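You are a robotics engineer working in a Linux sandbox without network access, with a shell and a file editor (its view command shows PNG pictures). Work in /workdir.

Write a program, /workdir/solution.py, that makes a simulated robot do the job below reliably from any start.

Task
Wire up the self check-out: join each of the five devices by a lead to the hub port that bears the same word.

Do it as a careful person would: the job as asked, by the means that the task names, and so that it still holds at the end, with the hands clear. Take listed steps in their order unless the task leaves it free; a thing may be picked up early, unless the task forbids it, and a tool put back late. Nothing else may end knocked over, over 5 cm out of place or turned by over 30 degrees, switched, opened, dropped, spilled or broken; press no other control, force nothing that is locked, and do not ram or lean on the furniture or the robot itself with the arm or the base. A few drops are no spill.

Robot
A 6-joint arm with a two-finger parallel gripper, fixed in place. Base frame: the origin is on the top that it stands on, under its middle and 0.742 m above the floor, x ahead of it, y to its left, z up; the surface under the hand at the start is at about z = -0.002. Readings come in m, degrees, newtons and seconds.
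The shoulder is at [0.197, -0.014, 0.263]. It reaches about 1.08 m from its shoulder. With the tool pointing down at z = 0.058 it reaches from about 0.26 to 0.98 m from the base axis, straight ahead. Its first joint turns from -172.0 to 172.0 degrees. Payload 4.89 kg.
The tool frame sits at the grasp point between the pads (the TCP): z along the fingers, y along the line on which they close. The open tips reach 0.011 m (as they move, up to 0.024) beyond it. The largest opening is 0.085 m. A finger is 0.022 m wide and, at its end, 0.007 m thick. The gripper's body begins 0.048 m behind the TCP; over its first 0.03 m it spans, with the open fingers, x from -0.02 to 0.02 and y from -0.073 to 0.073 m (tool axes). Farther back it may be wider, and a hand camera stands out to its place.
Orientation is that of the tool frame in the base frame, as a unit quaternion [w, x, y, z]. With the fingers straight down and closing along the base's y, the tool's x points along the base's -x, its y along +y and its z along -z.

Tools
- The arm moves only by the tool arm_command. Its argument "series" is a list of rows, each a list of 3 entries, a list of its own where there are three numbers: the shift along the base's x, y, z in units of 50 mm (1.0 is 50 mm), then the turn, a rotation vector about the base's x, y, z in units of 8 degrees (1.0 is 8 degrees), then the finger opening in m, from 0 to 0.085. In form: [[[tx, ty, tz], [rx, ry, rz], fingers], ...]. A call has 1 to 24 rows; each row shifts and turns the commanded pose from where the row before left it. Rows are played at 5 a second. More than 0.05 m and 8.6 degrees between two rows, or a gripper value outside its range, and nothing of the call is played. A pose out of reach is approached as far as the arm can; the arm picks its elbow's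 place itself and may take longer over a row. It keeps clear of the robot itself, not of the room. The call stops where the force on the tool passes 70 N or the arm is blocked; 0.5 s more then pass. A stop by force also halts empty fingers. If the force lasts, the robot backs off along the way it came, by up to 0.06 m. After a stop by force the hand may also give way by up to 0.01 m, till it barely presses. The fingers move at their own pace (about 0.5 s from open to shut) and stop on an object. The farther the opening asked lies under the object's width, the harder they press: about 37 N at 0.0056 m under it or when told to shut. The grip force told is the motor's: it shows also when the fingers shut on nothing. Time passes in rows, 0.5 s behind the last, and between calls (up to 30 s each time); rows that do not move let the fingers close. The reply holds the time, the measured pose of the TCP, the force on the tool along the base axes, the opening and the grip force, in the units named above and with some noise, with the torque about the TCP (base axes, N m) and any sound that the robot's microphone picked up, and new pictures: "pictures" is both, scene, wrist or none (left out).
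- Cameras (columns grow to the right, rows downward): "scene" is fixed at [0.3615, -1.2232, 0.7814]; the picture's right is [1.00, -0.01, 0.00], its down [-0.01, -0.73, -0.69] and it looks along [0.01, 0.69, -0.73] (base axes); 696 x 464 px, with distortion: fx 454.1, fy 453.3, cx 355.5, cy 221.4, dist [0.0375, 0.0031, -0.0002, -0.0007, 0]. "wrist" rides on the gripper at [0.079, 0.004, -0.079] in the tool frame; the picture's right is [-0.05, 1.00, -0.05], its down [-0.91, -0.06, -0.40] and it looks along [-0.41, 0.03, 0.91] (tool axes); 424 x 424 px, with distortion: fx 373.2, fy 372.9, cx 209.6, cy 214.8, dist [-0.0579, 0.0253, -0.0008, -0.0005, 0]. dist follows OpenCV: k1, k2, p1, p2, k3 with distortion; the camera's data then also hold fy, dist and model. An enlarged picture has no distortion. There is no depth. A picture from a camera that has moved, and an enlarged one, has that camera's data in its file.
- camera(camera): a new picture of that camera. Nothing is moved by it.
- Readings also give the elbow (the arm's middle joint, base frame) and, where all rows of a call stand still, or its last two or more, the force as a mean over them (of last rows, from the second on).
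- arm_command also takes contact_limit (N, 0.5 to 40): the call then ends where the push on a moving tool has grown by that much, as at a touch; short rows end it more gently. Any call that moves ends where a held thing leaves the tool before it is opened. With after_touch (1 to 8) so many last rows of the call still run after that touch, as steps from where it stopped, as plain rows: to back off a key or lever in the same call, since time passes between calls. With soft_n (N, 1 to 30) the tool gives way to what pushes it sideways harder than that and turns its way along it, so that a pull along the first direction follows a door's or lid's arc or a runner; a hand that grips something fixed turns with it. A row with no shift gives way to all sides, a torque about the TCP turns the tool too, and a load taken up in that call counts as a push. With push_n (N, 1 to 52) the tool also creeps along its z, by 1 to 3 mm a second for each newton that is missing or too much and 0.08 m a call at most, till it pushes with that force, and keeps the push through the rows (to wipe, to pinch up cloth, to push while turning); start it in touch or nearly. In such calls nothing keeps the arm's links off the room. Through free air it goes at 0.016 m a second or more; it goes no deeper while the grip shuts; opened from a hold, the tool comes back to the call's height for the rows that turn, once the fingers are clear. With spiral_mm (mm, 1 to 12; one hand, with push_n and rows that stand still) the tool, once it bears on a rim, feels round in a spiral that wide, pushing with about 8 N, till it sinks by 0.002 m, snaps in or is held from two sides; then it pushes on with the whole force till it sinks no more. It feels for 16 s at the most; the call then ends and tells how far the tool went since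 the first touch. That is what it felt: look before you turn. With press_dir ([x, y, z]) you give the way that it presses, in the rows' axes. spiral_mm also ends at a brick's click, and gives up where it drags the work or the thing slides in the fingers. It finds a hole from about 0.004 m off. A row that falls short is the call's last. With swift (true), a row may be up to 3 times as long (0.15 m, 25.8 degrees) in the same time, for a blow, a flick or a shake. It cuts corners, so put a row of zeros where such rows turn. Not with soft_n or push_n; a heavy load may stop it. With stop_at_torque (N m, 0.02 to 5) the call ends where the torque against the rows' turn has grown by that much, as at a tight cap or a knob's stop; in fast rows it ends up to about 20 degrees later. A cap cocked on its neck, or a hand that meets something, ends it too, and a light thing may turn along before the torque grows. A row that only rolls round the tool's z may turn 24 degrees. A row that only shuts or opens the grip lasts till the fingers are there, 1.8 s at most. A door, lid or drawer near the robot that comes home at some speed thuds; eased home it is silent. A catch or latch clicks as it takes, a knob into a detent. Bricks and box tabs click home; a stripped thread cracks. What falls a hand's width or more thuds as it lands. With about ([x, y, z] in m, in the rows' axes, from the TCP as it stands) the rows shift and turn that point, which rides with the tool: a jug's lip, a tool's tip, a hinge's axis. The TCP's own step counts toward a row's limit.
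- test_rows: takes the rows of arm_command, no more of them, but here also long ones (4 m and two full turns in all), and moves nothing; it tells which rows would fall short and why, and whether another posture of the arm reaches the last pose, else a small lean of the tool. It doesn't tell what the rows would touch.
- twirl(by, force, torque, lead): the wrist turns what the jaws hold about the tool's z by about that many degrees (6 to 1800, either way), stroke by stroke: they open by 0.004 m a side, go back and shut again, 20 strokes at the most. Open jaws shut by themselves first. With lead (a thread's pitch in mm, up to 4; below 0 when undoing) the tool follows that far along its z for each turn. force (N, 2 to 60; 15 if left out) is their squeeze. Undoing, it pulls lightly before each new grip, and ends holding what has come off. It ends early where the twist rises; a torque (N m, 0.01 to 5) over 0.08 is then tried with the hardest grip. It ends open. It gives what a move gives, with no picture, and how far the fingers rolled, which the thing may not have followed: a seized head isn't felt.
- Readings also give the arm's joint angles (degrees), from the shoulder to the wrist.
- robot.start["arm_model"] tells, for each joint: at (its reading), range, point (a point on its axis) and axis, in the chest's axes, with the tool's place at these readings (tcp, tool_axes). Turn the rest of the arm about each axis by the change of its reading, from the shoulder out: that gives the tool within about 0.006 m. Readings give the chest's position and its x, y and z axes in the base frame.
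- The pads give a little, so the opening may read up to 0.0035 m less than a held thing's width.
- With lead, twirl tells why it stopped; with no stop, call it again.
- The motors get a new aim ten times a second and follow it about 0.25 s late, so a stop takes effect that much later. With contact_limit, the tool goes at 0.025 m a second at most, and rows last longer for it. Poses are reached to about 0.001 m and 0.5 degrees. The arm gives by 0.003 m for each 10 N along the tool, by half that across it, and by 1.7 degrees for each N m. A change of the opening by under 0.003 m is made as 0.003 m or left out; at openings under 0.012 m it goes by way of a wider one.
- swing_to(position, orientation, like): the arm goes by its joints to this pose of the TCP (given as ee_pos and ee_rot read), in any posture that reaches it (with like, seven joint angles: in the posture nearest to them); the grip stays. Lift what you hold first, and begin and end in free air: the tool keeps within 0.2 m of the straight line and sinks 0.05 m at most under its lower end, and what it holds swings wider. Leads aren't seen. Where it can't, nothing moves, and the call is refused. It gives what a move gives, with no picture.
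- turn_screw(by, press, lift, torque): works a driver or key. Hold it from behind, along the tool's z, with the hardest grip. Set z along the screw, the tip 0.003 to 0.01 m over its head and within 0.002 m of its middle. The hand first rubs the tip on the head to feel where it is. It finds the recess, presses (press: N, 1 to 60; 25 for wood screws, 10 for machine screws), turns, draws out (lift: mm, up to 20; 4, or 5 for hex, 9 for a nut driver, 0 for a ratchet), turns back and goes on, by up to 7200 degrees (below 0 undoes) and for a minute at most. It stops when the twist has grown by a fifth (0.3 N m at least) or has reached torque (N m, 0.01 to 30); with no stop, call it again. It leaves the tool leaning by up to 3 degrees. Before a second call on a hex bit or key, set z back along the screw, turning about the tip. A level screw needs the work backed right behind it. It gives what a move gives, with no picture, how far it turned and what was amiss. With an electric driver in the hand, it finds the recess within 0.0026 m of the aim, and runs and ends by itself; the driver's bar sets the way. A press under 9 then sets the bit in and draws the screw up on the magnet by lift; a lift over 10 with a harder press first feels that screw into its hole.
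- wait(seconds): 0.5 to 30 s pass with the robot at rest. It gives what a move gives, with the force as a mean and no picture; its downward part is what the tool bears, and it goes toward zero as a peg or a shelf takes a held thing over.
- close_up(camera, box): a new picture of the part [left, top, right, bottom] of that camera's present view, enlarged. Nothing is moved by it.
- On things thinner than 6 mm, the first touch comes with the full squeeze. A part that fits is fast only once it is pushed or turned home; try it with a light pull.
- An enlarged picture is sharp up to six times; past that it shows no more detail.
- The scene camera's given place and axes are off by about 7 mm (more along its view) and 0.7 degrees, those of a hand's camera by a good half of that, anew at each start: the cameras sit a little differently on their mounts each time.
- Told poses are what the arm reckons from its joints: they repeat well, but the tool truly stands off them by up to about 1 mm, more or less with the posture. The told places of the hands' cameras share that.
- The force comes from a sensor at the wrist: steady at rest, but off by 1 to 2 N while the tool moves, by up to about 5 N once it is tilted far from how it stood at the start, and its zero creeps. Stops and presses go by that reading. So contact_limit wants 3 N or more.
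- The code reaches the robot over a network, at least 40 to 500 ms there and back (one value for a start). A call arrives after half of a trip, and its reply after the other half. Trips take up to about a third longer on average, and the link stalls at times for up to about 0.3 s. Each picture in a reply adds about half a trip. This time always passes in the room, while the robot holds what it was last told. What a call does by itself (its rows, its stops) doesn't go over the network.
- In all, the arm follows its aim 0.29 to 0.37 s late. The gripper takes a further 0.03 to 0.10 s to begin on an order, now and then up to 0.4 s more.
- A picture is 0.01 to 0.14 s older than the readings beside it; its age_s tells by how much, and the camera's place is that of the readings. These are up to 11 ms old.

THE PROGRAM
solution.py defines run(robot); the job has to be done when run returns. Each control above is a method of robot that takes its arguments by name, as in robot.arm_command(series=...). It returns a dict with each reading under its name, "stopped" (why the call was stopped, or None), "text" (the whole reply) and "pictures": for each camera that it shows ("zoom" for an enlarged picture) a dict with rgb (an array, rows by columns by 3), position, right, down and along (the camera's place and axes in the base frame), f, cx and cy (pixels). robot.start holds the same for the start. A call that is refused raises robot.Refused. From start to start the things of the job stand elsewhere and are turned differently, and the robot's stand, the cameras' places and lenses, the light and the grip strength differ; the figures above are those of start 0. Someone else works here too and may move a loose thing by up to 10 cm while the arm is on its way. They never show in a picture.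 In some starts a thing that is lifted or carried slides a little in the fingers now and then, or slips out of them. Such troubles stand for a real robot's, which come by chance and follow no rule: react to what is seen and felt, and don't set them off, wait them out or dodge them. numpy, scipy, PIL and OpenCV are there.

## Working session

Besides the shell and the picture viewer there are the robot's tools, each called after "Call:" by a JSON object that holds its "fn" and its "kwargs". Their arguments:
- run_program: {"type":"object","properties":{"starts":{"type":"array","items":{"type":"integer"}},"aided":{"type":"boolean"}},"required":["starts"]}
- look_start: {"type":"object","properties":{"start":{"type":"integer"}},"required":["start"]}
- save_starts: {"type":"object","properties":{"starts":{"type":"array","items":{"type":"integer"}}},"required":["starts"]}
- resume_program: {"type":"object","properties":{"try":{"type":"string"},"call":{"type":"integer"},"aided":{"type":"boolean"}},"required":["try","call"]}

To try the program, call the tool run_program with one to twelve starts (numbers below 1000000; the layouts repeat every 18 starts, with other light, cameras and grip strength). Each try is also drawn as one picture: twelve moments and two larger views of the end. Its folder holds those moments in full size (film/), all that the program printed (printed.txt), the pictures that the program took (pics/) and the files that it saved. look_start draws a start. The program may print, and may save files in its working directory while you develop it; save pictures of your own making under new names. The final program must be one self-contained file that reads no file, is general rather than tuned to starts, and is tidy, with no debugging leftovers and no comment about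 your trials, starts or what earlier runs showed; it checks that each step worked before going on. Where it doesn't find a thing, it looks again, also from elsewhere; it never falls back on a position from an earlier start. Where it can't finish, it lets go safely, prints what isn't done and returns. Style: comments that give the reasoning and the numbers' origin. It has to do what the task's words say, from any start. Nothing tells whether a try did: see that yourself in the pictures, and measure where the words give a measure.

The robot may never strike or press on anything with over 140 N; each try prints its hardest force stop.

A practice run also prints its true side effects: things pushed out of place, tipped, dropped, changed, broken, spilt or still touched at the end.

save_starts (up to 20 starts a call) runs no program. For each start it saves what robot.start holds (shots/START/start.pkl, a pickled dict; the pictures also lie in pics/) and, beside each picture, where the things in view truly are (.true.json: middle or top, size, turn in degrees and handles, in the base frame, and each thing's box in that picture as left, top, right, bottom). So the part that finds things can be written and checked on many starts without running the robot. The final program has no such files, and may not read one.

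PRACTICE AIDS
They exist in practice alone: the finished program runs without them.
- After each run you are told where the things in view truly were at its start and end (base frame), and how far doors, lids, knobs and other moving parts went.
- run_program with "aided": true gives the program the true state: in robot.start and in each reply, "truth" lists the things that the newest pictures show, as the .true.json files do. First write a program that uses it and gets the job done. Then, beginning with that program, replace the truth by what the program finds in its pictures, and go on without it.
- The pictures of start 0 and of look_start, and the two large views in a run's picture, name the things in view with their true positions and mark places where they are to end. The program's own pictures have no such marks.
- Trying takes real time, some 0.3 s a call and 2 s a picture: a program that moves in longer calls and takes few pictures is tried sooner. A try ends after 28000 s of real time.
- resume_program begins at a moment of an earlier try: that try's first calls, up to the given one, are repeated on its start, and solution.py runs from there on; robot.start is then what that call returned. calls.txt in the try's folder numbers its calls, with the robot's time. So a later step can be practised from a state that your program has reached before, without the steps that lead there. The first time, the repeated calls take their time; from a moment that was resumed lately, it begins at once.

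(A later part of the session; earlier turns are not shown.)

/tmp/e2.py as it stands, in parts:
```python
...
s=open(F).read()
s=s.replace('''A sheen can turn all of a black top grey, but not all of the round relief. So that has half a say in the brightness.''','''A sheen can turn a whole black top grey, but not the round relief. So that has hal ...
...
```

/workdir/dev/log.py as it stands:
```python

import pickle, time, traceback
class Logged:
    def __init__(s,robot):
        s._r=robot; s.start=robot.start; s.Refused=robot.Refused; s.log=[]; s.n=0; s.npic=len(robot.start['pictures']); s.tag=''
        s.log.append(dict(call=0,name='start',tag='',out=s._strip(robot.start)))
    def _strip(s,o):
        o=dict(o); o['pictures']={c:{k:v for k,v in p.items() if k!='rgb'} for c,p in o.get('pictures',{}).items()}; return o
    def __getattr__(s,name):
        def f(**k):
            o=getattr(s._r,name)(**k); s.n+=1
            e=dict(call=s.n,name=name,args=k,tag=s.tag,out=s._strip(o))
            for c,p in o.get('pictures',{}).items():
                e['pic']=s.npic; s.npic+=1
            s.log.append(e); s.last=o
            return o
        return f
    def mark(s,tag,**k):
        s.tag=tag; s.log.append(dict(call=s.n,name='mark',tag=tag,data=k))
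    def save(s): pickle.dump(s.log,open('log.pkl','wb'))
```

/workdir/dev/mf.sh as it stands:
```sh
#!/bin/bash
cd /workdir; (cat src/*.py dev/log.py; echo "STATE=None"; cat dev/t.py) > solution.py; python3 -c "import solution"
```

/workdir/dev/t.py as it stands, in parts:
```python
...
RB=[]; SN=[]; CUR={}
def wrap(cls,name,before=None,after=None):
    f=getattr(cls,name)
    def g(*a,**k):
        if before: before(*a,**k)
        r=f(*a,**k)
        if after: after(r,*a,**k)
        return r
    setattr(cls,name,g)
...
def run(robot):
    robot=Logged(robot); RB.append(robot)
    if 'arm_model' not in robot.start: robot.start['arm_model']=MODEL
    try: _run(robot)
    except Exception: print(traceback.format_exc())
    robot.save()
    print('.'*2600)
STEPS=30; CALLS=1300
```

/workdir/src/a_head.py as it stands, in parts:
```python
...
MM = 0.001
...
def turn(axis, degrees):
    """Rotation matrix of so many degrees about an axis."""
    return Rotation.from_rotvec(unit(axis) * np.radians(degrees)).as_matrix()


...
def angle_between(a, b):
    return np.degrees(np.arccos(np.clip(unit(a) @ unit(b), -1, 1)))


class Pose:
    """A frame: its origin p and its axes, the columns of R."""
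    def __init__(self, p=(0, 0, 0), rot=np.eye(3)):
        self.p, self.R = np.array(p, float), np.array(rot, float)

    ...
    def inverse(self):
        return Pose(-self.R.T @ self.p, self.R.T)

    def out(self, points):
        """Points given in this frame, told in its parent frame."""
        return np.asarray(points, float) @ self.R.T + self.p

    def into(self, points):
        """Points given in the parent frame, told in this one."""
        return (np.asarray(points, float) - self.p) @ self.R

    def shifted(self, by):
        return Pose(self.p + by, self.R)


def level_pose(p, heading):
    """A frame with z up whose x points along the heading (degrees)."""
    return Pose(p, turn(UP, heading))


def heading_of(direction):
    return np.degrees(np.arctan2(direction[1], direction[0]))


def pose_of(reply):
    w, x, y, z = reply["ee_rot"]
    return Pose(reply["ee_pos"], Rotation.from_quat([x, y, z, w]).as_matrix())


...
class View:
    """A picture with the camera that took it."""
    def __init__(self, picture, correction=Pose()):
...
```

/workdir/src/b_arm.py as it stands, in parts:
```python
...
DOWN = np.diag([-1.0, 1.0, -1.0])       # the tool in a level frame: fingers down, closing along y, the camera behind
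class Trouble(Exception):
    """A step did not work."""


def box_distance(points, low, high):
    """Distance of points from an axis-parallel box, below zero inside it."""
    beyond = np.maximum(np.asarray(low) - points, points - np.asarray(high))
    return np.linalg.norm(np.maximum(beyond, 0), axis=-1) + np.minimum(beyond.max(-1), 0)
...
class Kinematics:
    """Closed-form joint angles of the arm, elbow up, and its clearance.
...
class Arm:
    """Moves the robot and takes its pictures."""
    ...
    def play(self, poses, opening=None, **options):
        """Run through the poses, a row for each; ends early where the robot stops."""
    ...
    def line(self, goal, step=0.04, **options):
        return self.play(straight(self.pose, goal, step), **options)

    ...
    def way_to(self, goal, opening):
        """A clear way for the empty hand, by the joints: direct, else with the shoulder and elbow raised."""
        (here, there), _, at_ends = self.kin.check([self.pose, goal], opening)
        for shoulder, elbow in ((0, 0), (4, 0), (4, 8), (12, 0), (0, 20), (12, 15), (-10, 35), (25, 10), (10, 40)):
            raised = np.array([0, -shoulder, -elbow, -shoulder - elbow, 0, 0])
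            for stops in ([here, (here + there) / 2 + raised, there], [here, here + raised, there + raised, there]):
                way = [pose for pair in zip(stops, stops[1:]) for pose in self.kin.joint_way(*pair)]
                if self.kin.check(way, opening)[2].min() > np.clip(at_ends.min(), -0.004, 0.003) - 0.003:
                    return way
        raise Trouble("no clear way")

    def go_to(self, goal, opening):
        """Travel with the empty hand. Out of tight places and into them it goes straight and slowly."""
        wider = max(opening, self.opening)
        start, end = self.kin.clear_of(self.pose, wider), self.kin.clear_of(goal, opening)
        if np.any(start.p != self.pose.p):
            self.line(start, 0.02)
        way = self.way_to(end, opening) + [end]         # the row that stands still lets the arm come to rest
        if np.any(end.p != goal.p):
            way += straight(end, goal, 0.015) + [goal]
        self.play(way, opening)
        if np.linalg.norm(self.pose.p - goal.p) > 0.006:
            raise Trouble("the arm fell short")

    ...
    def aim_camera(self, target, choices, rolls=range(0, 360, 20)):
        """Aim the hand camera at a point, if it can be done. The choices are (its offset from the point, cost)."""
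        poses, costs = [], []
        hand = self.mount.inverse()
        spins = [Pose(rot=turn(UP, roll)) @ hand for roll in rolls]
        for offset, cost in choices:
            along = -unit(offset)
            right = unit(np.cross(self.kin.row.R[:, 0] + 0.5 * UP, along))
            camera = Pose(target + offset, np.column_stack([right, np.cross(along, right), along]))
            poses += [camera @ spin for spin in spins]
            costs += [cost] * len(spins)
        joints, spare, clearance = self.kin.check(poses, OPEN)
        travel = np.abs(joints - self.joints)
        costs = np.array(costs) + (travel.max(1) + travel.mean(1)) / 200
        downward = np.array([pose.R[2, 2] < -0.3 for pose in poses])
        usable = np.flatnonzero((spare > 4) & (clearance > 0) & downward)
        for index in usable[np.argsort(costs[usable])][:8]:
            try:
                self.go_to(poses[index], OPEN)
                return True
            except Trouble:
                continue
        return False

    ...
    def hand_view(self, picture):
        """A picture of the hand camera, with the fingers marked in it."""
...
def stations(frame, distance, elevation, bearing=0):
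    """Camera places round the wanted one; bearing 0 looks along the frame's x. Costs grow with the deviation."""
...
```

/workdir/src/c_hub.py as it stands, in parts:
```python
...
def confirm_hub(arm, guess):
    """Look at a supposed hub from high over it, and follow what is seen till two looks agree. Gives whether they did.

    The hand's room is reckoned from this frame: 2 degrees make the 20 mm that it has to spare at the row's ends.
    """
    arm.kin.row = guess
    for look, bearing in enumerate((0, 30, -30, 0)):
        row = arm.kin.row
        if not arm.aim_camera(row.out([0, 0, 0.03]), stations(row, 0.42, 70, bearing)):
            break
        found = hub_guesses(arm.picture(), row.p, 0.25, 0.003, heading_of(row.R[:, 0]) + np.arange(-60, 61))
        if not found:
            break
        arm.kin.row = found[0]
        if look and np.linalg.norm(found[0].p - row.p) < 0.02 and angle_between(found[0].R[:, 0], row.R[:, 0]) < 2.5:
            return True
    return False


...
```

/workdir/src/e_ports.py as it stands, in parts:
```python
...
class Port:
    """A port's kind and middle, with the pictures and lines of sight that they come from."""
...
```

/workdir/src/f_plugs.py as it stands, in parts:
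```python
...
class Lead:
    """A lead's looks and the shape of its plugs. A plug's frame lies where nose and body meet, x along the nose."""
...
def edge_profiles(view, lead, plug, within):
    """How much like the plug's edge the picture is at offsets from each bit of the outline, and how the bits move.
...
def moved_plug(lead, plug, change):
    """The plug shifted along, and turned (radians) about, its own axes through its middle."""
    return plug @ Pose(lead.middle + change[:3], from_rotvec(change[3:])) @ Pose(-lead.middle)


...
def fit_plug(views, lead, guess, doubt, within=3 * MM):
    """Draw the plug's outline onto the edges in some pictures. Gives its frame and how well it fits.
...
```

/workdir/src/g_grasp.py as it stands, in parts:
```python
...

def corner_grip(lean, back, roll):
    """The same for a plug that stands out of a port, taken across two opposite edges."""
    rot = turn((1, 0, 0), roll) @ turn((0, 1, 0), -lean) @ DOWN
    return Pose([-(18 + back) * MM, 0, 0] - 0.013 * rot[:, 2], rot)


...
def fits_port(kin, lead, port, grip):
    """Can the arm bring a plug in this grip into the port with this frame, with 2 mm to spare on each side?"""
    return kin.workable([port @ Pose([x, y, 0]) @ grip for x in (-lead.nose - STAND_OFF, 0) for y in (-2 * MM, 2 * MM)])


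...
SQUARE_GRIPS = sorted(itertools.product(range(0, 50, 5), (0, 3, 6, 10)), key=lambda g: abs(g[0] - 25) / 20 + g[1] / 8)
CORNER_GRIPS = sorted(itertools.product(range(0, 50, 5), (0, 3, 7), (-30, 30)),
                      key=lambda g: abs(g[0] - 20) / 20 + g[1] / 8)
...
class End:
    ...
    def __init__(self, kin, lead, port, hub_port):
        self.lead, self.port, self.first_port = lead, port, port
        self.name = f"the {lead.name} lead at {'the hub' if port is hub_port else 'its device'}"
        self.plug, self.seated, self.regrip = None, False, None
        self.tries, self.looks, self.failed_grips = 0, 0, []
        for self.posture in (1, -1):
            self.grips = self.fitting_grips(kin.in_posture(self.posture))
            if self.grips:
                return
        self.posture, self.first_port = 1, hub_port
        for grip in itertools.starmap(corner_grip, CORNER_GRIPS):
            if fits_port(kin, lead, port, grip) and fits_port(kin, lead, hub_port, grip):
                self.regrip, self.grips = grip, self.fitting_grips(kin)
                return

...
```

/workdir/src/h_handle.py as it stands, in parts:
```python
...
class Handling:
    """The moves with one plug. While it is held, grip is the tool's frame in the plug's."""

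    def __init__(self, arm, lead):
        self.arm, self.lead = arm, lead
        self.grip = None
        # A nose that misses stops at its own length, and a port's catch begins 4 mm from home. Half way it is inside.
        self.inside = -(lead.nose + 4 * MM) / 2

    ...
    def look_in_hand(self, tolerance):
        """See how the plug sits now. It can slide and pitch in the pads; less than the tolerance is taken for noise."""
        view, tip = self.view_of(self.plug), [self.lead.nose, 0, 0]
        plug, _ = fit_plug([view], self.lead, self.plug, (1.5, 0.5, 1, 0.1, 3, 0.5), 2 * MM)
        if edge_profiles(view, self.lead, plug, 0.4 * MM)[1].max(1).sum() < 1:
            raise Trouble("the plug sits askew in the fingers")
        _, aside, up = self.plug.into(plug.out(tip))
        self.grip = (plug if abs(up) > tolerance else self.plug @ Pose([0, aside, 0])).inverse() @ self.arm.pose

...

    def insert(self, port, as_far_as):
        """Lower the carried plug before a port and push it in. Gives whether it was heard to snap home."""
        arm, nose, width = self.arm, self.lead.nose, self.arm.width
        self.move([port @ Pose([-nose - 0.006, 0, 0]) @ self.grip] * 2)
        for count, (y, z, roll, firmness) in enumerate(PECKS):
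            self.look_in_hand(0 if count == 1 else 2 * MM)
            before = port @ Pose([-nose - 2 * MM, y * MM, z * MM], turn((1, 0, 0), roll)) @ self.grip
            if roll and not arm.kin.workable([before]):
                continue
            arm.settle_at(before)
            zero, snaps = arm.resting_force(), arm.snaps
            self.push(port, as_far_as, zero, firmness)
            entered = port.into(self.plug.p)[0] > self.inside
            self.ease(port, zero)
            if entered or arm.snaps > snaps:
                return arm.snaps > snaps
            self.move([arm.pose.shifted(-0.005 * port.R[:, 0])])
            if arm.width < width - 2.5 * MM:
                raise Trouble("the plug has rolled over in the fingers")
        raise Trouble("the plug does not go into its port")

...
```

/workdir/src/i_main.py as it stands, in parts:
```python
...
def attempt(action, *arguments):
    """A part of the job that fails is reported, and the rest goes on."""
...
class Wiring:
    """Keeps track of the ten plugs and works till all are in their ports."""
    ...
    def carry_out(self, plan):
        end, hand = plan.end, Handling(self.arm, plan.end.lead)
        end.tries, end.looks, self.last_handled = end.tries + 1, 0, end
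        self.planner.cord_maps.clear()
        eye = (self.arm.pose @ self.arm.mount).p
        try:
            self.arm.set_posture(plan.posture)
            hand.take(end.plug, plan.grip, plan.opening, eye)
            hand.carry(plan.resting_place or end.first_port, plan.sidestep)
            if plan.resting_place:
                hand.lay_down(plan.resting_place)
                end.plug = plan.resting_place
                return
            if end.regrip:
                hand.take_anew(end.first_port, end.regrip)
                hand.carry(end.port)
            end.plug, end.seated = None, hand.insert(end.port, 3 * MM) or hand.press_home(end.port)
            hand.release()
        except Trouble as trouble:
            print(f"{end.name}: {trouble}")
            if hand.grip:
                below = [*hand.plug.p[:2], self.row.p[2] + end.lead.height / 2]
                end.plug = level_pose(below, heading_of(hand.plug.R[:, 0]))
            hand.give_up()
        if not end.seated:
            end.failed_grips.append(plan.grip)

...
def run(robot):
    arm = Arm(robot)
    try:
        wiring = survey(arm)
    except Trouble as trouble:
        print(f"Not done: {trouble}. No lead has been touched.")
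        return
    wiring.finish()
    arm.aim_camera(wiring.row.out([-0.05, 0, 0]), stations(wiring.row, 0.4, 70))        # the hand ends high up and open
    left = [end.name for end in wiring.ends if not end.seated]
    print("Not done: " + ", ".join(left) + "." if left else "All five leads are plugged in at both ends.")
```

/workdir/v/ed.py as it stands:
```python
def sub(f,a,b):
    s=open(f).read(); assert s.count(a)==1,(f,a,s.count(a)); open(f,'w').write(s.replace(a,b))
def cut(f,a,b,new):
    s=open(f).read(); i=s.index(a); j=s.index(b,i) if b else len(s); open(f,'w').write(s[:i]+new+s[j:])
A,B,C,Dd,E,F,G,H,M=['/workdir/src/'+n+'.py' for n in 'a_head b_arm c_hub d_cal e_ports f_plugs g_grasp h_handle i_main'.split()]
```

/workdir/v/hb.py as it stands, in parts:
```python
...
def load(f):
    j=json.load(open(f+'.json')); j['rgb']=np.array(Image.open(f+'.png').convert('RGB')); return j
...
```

View /workdir/v/a.png

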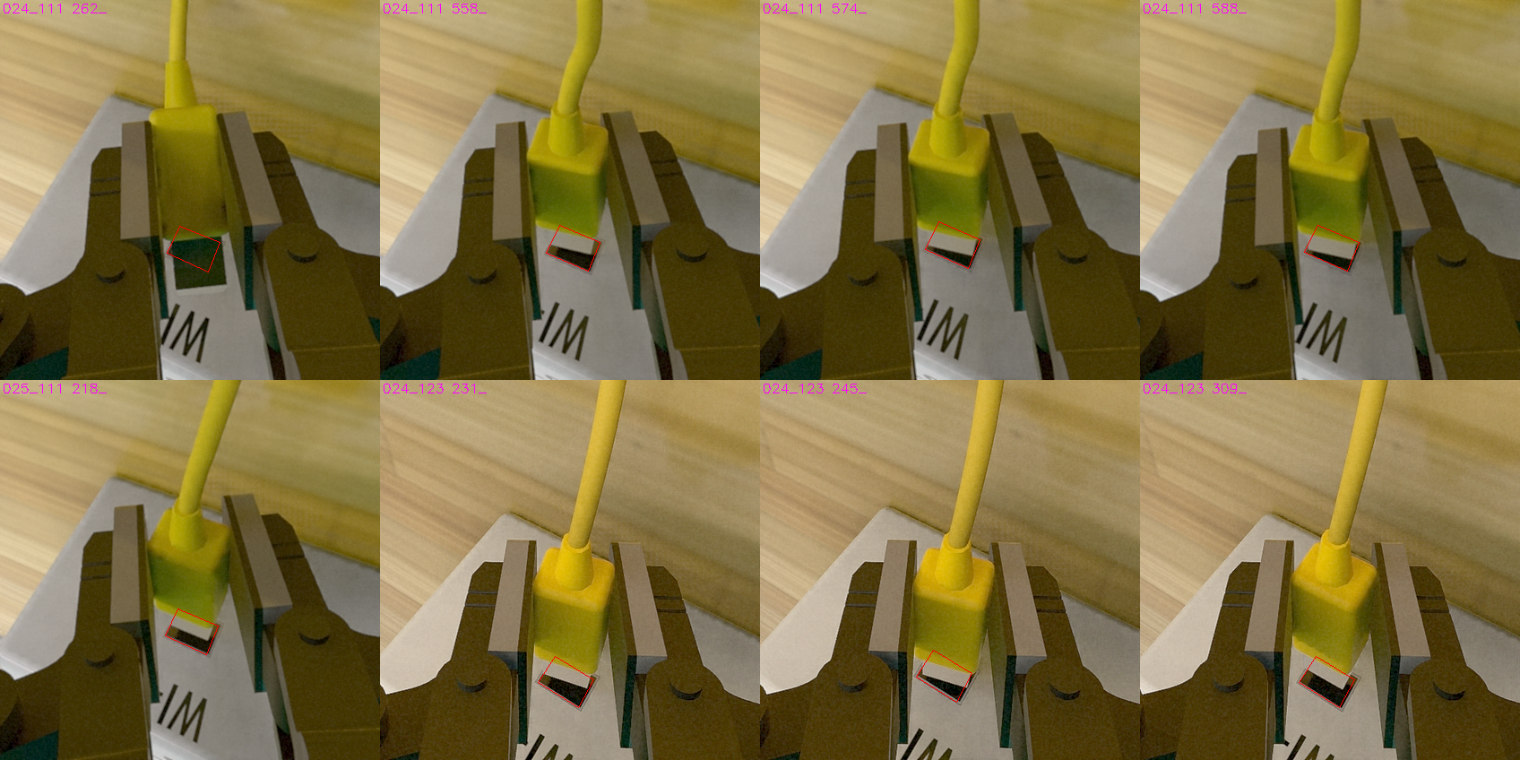

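```bash
cd /workdir && export OMP_NUM_THREADS=1 && cat > /tmp/t2.py <<'EOF'
exec(open('/workdir/v/hb.py').read())
for k in range(18):
    hp,hR,P=ROWS[k]; row=Pose(hp,hR)
    kin=Kinematics(pickle.load(open('shots/%d/start.pkl'%k,'rb'))); kin.row=row; kin.table=hp[2]
    PP=[Port(a,np.array(p)) for a,p in P]; pairs=[(PP[a],PP[b]) for a,b in ((2,1),(3,0),(4,9),(5,8),(6,7))]
    class A: pass
    a=A(); a.kin=kin; w=Wiring(a,pairs)
    for e in w.ends:
        if e.regrip:
            print(k,e.name,'r=%.2f'%np.linalg.norm(e.port.p[:2]),end=' ')
            for roll in (-55,-50,-45,-39,-30,-25,-20,-15,-10,10,15,20,25,30,39,45,50,55):
                ok=[l for l in range(0,50,5) if any(fits_port(kin,e.lead,e.port,corner_grip(l,b,roll)) for b in (0,3,7))]
                both=[l for l in range(0,50,5) if any(fits_port(kin,e.lead,e.port,corner_grip(l,b,roll)) and fits_port(kin,e.lead,e.first_port,corner_grip(l,b,roll)) for b in (0,3,7))]
                if ok: print('%d:%d-%d(%d)'%(roll,ok[0],ok[-1],len(both)),end=' ')
            print()
EOF
python3 /tmp/t2.py; cat > /tmp/t3.py <<'EOF'
exec(open('/workdir/v/hb.py').read())
# roll estimate on all logged in-hand pictures with a corner grip
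for f in sorted(glob.glob('runs/02*/log.pkl')):
    L=pickle.load(open(f,'rb')); d=f[:-7]
    fs=sorted(glob.glob(d+'pics/*.json'),key=lambda f:(int(f.split('/')[-1].split('_')[0]),f)); fs=[x for x in fs if 'true' not in x]
    S=None; out=[]
    for i,e in enumerate(L):
        if e['name']=='mark' and e['tag']=='state': S=e['data']['state']
        if e['name']=='mark' and e['tag']=='view' and e['data']['held'] and e['data']['lead']=='yellow':
            P=Pose(*e['data']['P']); o=L[i+1]; G=P.inverse()@pose_of(o['out']) if 'ee_pos' in o['out'] else P.inverse()@pose_of(L[i-1]['out'])
            if abs(G.R[2,1])<0.3: continue
            row=Pose(S['hp'],S['hR']); lead=Lead('yellow',np.ptp(row.into([p for _,p in S['ports'][2:7]])[:,1])/0.192)
            v=View(load(fs[o['pic']][:-5]),Pose(S['cp'],S['cR']))
            a=Arm.__new__(Arm); a.correction=Pose(S['cp'],S['cR']); a.pose=P@G; a.width=[x for x in L[:i] if 'grip_width' in x.get('out',{})][-1]['out']['grip_width']
            v=a.hand_view(load(fs[o['pic']][:-5]))
            Q,q=fit_plug([v],lead,P,(1.5,0.5,1,6,3,0.5),2*MM); _,q0=fit_plug([v],lead,P,(1.5,0.5,1,0.1,3,0.5),2*MM)
            rel=np.degrees(np.arcsin((Q.inverse()@a.pose).R[2,1]))
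            out.append('w%.1f/%.1f rel%.0f q%.2f/%.2f'%(a.width*1e3,np.hypot(lead.width,lead.height)*1e3,rel,q,q0))
    if out: print(d,' | '.join(out[:3]))
EOF
python3 /tmp/t3.py
```

```text
0 the yellow lead at its device r=1.03 -55:20-35(0) -50:20-45(1) -45:20-45(3) -39:5-45(9) -30:0-45(10) -25:0-45(10) -20:0-45(10) -15:15-45(7) 
3 the yellow lead at its device r=0.45 -55:20-20(1) -50:20-20(1) -45:20-20(1) -39:5-20(4) -30:0-25(6) -25:0-25(6) -20:0-25(6) -15:0-30(7) -10:0-30(7) 
4 the black lead at its device r=1.04 10:20-45(6) 15:10-45(8) 20:0-45(10) 25:0-45(10) 30:0-45(10) 39:0-45(10) 45:20-45(6) 50:30-40(3) 55:30-35(2) 
6 the yellow lead at its device r=0.44 -55:20-20(1) -50:20-20(1) -45:20-20(1) -39:5-20(4) -30:0-25(6) -25:0-25(6) -20:0-30(7) -15:0-30(7) -10:0-5(2) 
8 the yellow lead at its device r=1.04 -55:20-35(4) -50:20-45(6) -45:20-45(6) -39:5-45(9) -30:0-45(10) -25:0-45(10) -20:10-45(8) -15:30-40(3) 
14 the yellow lead at its device r=1.00 -55:20-40(0) -50:20-45(0) -45:20-45(0) -39:5-45(9) -30:0-45(10) -25:0-45(10) -20:0-45(10) -15:0-45(10) -10:25-40(4) 
15 the yellow lead at its device r=1.00 -55:20-40(0) -50:20-45(0) -45:20-45(0) -39:5-45(3) -30:0-45(10) -25:0-45(10) -20:0-45(10) -15:0-45(10) -10:5-45(9) 
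runs/020_start18/ w18.7/19.4 rel-29 q0.90/0.92
runs/020_start21/ w19.2/19.8 rel-30 q0.90/0.90
runs/020_start33/ w19.7/20.1 rel-30 q0.80/0.80
runs/021_start24/ w18.7/19.1 rel-30 q0.71/0.72
runs/021_start26/ w18.8/19.0 rel-29 q0.80/0.80
runs/023_start32/ w18.9/19.0 rel-29 q0.73/0.73
runs/023_start39/ w19.2/19.7 rel-29 q0.85/0.86
runs/023_start44/ w18.5/19.0 rel-26 q0.63/0.79 | w14.7/19.0 rel-30 q0.31/0.30 | w14.7/19.0 rel-30 q0.39/0.39
runs/023_start50/ w18.7/19.1 rel-30 q0.69/0.69
runs/023_start51/ w19.6/20.1 rel-30 q0.92/0.91
runs/023_start54/ w18.6/19.4 rel-30 q0.86/0.83
runs/025_start111/ w19.2/19.8 rel-29 q0.59/0.83
runs/025_start123/ w19.4/20.1 rel-29 q0.65/0.64
```

```bash
cd /workdir && export OMP_NUM_THREADS=1 && cat > /tmp/t3.py <<'EOF'
exec(open('/workdir/v/hb.py').read())
import collections
R=collections.defaultdict(list)
def meas(v,lead,P):
    Q,q=fit_plug([v],lead,P,(1.5,0.5,1,0.1,3,0.5),2*MM); s=edge_profiles(v,lead,Q,0.4*MM)[1].max(1)
    return round(float(s.mean()),2) if len(s) else 0,round(float(q),2),len(s)
for f in sorted(glob.glob('runs/02*/log.pkl')):
    L=pickle.load(open(f,'rb')); d=f[:-7]
    fs=sorted(glob.glob(d+'pics/*.json'),key=lambda f:(int(f.split('/')[-1].split('_')[0]),f)); fs=[x for x in fs if 'true' not in x]
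    S=None
    if not L[0]['out']['pictures'] or len(fs)!=max(e.get('pic',0) for e in L)+1: continue
    for i,e in enumerate(L):
        if e['name']=='mark' and e['tag']=='state': S=e['data']['state']
        if 'grip_width' in e.get('out',{}): last=e['out']
        if e['name']=='mark' and e['tag']=='view' and e['data']['held']:
            P=Pose(*e['data']['P']); o=L[i+1]
            row=Pose(S['hp'],S['hR']); lead=Lead(e['data']['lead'],np.ptp(row.into([p for _,p in S['ports'][2:7]])[:,1])/0.192)
            a=Arm.__new__(Arm); a.correction=Pose(S['cp'],S['cR']); a.pose=pose_of(last); a.width=last['grip_width']
            v=a.hand_view(load(fs[o['pic']][:-5]))
            bad=[meas(v,lead,moved_plug(lead,P,[0,0,0,0,np.radians(t),0]))[0] for t in (-30,30)]
            R[lead.name].append((*meas(v,lead,P),*bad,d[6:-1]))
for k,r in R.items():
    r.sort(); print(k,len(r),'mean pct',np.percentile([x[0] for x in r],[5,25,50]),'bad',np.percentile([x[3] for x in r],[50,90]),np.percentile([x[4] for x in r],[50,90]),[x[:3]+x[5:] for x in r[:4]])
L=[l.split() for l in open('runs/024_start111/calls.txt')]
print(' '.join('%s%s:%.0f'%(b[0] if int(b[0])%5==0 else '',b[3][:2],float(b[1])-float(a[1])) for a,b in zip(L[266:450],L[267:])))
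EOF
python3 /tmp/t3.py
```

```text
yellow 81 mean pct [0.38 0.84 0.9 ] bad [0.54 0.74] [0.24 0.37] [(0.28, 0.3, 7, '23_start44'), (0.37, 0.39, 7, '23_start44'), (0.37, 0.39, 7, '23_start44'), (0.37, 0.39, 7, '23_start44')]
grey 70 mean pct [0.704 0.812 0.875] bad [0.65  0.823] [0.225 0.352] [(0.51, 0.2, 11, '21_start20'), (0.68, 0.6, 9, '21_start19'), (0.69, 0.64, 9, '20_start28'), (0.69, 0.64, 11, '21_start30')]
red 65 mean pct [0.676 0.83  0.88 ] bad [0.53  0.666] [0.32  0.744] [(0.54, 0.0, 3, '21_start25'), (0.56, 0.0, 3, '25_start111'), (0.6, 0.0, 3, '21_start25'), (0.67, 0.0, 3, '20_start18')]
blue 75 mean pct [0.48 0.88 0.91] bad [0.65  0.776] [0.23 0.62] [(0.18, 0.12, 7, '23_start39'), (0.36, 0.35, 9, '23_start39'), (0.38, 0.19, 7, '23_start39'), (0.48, 0.24, 7, '23_start39')]
black 63 mean pct [0.62 0.71 0.77] bad [0.49  0.734] [0.52 0.72] [(0.49, 0.29, 11, '20_start18'), (0.54, 0.33, 9, '23_start32'), (0.55, 0.47, 14, '21_start25'), (0.62, 0.31, 9, '23_start40')]
ca:0 cl:2 270cl:1 cl:1 cl:1 cl:1 cl:3 275ar:6 ca:0 cl:3 ar:2 ca:0 280cl:2 cl:1 ar:3 ca:0 cl:2 285cl:2 ar:4 ca:0 cl:2 ar:7 290ca:0 cl:2 cl:2 ar:2 ca:0 295ar:6 ca:0 cl:2 ar:5 ca:0 300cl:1 cl:1 ar:5 ca:0 cl:2 305cl:0 ar:5 ca:0 cl:2 cl:1 310ar:6 ca:0 cl:1 cl:1 cl:3 315cl:0 ar:3 ca:0 cl:2 cl:1 320cl:1 ar:5 ca:0 cl:2 cl:2 325cl:1 cl:1 ar:8 ca:0 cl:2 330cl:1 cl:3 ar:3 ca:0 cl:2 335ar:3 ca:0 ar:7 ca:0 cl:1 340cl:3 cl:2 ar:4 ca:0 cl:1 345cl:1 ar:9 ar:2 ar:1 cl:0 350ar:1 ar:1 ar:2 ar:1 ar:1 355ar:10 ar:2 cl:0 ar:1 ar:1 360ar:1 ar:1 ar:1 ar:1 ar:1 365ar:1 ar:1 ar:1 ar:1 ar:1 370ar:1 ar:1 ar:1 ar:1 ar:1 375ar:1 ar:1 ar:1 ar:1 ar:1 380ar:2 ar:3 ca:0 cl:3 cl:2 385ar:2 ca:0 cl:2 cl:2 ar:10 390ca:0 cl:1 cl:3 ar:2 ca:0 395cl:1 cl:2 ar:7 ar:1 cl:0 400ar:1 ar:1 ar:2 ar:1 ar:1 405ar:1 ar:1 ar:1 ar:5 ar:3 410ar:1 ar:1 ar:1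 ar:2 ca:0 415cl:1 cl:2 ar:4 ar:1 ar:1 420ar:1 ar:3 ca:0 cl:3 ar:4 425ar:1 ar:1 ar:3 ca:0 cl:3 430ar:4 ar:1 cl:0 ar:1 ar:1 435ar:2 ar:1 ar:18 ar:2 cl:0 440ar:1 ar:1 ar:1 ar:1 ar:1 445ar:1 ar:1 ar:1 ar:1 cl:0 450ar:1 ar:1
```

```bash
cd /workdir && cat > /tmp/e5.py <<'EOF'
exec(open('v/ed.py').read())
sub(C,'''        arm.kin.row = found[0]
        if look and np.linalg.norm(found[0].p - row.p) < 0.02 and angle_between(found[0].R[:, 0], row.R[:, 0]) < 2.5:
            return True
''','''        hub = arm.kin.row = found[0]
        if look and np.linalg.norm(hub.p - row.p) < 0.03 and angle_between(hub.R[:, 0], row.R[:, 0]) < 3.5:
            arm.kin.row = level_pose((hub.p + row.p) / 2, heading_of(hub.R[:, 0] + row.R[:, 0]))
            return True
''')
sub(G,'''def corner_grip(lean, back, roll):
    """The same for a plug that stands out of a port, taken across two opposite edges."""
    rot = turn((1, 0, 0), roll) @ turn((0, 1, 0), -lean) @ DOWN
''','''def corner_grip(lead, lean, back, side):
    """The same for a plug that stands out of a port, taken across two opposite edges.

    The fingers close just along its diagonal: at any other roll their squeeze would twist it.
    """
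    rot = turn((1, 0, 0), side * np.degrees(np.arctan2(lead.height, lead.width))) @ turn((0, 1, 0), -lean) @ DOWN
''')
sub(G,'''CORNER_GRIPS = sorted(itertools.product(range(0, 50, 5), (0, 3, 7), (-30, 30)),''','''CORNER_GRIPS = sorted(itertools.product(range(0, 50, 5), (0, 3, 7), (-1, 1)),''')
sub(G,'''        for grip in itertools.starmap(corner_grip, CORNER_GRIPS):''','''        for grip in (corner_grip(lead, *choice) for choice in CORNER_GRIPS):''')
sub(G,'''(0, 3, 7), (-1, 1)),
                      key=lambda g: abs(g[0] - 20) / 20 + g[1] / 8)''','''(0, 3, 7), (-1, 1, -0.8, 0.8)),
                      key=lambda g: abs(g[0] - 20) / 20 + g[1] / 8 - 20 * abs(g[2]))''')
sub(G,'''    The fingers close just along its diagonal: at any other roll their squeeze would twist it.''','''    With a side of 1 or -1 the fingers close along its diagonal. That is best, for then their squeeze does not twist it.''')
sub(H,'''    def __init__(self, arm, lead):
        self.arm, self.lead = arm, lead
        self.grip = None
''','''    def __init__(self, arm, lead, failures=0):
        self.arm, self.lead = arm, lead
        self.grip = None
        # A well-held plug's edges show by 0.5 or more. After failures less will do, in case it is the light that is bad.
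        self.least_edge = 0.45 / (1 + failures // 2)
''')
sub(H,'''        if edge_profiles(view, self.lead, plug, 0.4 * MM)[1].max(1).sum() < 1:
''','''        edges = edge_profiles(view, self.lead, plug, 0.4 * MM)[1].max(1)
        if edges.sum() <= self.least_edge * len(edges):
''')
sub(H,'''    def insert(self, port, as_far_as):''','''    def caught(self, port):
        """Is the nose in the port? Then it resists a small wiggle, which one that stands before the housing does not."""
        middle, forces = self.arm.pose, []
        for side in (1, -1, 0):
            self.arm.line(middle.shifted(side * 1.5 * MM * port.R[:, 1]))
            forces.append(self.arm.force @ port.R[:, 1])
        return forces[1] - forces[0] > 4

    def insert(self, port, as_far_as):''')
sub(H,'''            if entered or arm.snaps > snaps:
''','''            if arm.snaps > snaps or entered and self.caught(port):
''')
sub(M,'''        end, hand = plan.end, Handling(self.arm, plan.end.lead)
''','''        end = plan.end
        hand = Handling(self.arm, end.lead, len(end.failed_grips))
''')
EOF
python3 /tmp/e5.py; awk 'length>120{print FILENAME": "FNR": "$0}' src/*.py
cat >> dev/t.py <<'EOF'

def _a(r,h,port): print('  caught',r,[round(float(np.dot(e['out']['ft_force'],port.R[:,1])),1) for e in RB[0].log[-4:] if 'out' in e])
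wrap(Handling,'caught',None,_a)
def _a(r,arm,g): print('hub',r,RB[0].n,(arm.kin.row.p*1000).round(),round(heading_of(arm.kin.row.R[:,0]),1))
_ch=confirm_hub
def confirm_hub(arm,g):
    r=_ch(arm,g); _ah(r,arm,g); return r
_ah=_a
EOF
cat > solution.py <<'EOF'
def run(robot):
    print(robot.start['stopped']); print(robot.start['text'][:900])
EOF
```

```text
src/h_handle.py: 26:         # A well-held plug's edges show by 0.5 or more. After failures less will do, in case it is the light that is bad.
src/h_handle.py: 123:         """Is the nose in the port? Then it resists a small wiggle, which one that stands before the housing does not."""
```

Call:
{"fn": "resume_program", "kwargs": {"try": "024_start111", "call": 424}}

```text
start 111: the program ran to its end; ended at 658 s after 0 calls; force stops 0; side effects: none; picture: runs/026_start111/film.png
truly, at the start (base frame, m): grey lead middle [0.706, -0.464, -0.006]; grey plug middle [0.629, -0.464, -0.003], turned 121.0 degrees; grey plug middle [0.66, -0.518, -0.003], turned 99.0 degrees; black lead middle [0.715, -0.395, -0.006]; black plug middle [0.549, -0.464, -0.003], turned 150.0 degrees; black plug middle [0.807, -0.545, -0.003], turned 158.0 degrees; yellow lead middle [0.312, -0.27, -0.006]; yellow plug middle [0.495, -0.438, -0.002], turned 160.0 degrees; yellow plug middle [0.097, -0.332, -0.002], turned -172.0 degrees; blue lead middle [0.34, -0.263, -0.004]; blue plug middle [0.452, -0.37, -0.002], turned -172.0 degrees; blue plug middle [0.209, -0.363, -0.002], turned 169.0 degrees; red lead middle [0.316, -0.324, -0.006]; red plug middle [0.364, -0.386, -0.003], turned -179.0 degrees; red plug middle [0.276, -0.382, -0.003], turned -170.0 degrees
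truly, at the end (base frame, m): grey lead middle [0.706, -0.464, -0.006]; grey plug middle [0.629, -0.464, -0.003], turned 121.0 degrees; grey plug middle [0.66, -0.518, -0.003], turned 99.0 degrees; black lead middle [0.715, -0.395, -0.006]; black plug middle [0.549, -0.464, -0.003], turned 150.0 degrees; black plug middle [0.807, -0.545, -0.003], turned 158.0 degrees; yellow lead middle [0.319, -0.33, -0.002]; yellow plug middle [0.496, -0.443, -0.002], turned 166.0 degrees; yellow plug middle [0.109, -0.412, 0.0], turned -179.0 degrees; blue lead middle [0.35, -0.269, -0.006]; blue plug middle [0.485, -0.397, -0.002], turned -166.0 degrees; blue plug middle [0.149, -0.286, -0.002], turned 120.0 degrees; red lead middle [0.302, -0.398, 0.011]; red plug middle [0.382, -0.404, -0.002], turned -135.0 degrees; red plug middle [0.261, -0.487, 0.032], turned 167.0 degrees
None
clock: 658.4
ee_pos: [0.1089, -0.4015, 0.084]
ee_rot: [0.124, 0.691, 0.702, -0.119]
ft_force: [-1.1, 0.2, 1.4]
torque: [0.05, -0.15, 0.05]
grip_width: 0.0183
grip_force: 0.1
joint angles: [-106.2, 18.5, 0.0, 152.1, 189.6, 84.0, -16.0]
elbow: [0.029, -0.132, 0.666]
out of reach, approached as far as the arm can: row 15 (row 15: the arm would meet the robot's body; short by 0.01 m and 0.0 degrees)
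joints allow a turn about the tool's z of: [190.0, -150.0]
chest position: [0.0002, -0.0001, 0.263]
chest axes: [[1.0, 0.0, 0.0], [0.0, 1.0, 0.0], [0.0, 0.0, 1.0]]
```

```bash
cd /workdir && cat > /tmp/e6.py <<'EOF'
exec(open('v/ed.py').read())
sub(H,'''# A well-held plug's edges show by 0.5 or more. After failures less will do, in case it is the light that is bad.''','''# A well-held plug's edges show by 0.5 or more. After failures less will do, in case the light is to blame.''')
sub(H,'''"""Is the nose in the port? Then it resists a small wiggle, which one that stands before the housing does not."""''','''"""Is the nose in the port? Then it resists a small wiggle, unlike one that stands before the housing."""''')
sub(B,'''    """A step did not work."""
''','''    """A step did not work."""


class OutOfReach(Trouble):
    """The arm cannot get to a pose. It has touched nothing."""
''')
sub(B,'''raise Trouble("no clear way")''','''raise OutOfReach("no clear way")''')
sub(B,'''        self.play(way, opening)
        if np.linalg.norm(self.pose.p - goal.p) > 0.006:
            raise Trouble("the arm fell short")''','''        if self.play(way, opening)["stopped"]:
            raise Trouble("the arm met something on its way")
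        if np.linalg.norm(self.pose.p - goal.p) > 0.006:
            raise OutOfReach("the arm fell short")''')
sub(B,'''            except Trouble:
                continue''','''            except OutOfReach:
                continue''')
sub(M,'''    arm.aim_camera(wiring.row.out([-0.05, 0, 0]), stations(wiring.row, 0.4, 70))        # the hand ends high up and open''',
'''    attempt(arm.aim_camera, wiring.row.out([-0.05, 0, 0]), stations(wiring.row, 0.4, 70))   # ends high up and open''')
EOF
python3 /tmp/e6.py; awk 'length>120{print FILENAME": "FNR": "$0}' src/*.py; sed -i "s/print('.'\*2600)/print(' '*2600+'.')/" dev/t.py; dev/mf.sh; cat >> solution.py <<'EOF'

def _b(w,*a):
    if all(e.seated for e in w.ends if e.regrip): raise RuntimeError('CUT')
wrap(Wiring,'step',_b)
EOF
python3 -c "import solution"
```

```text
(no output)
```

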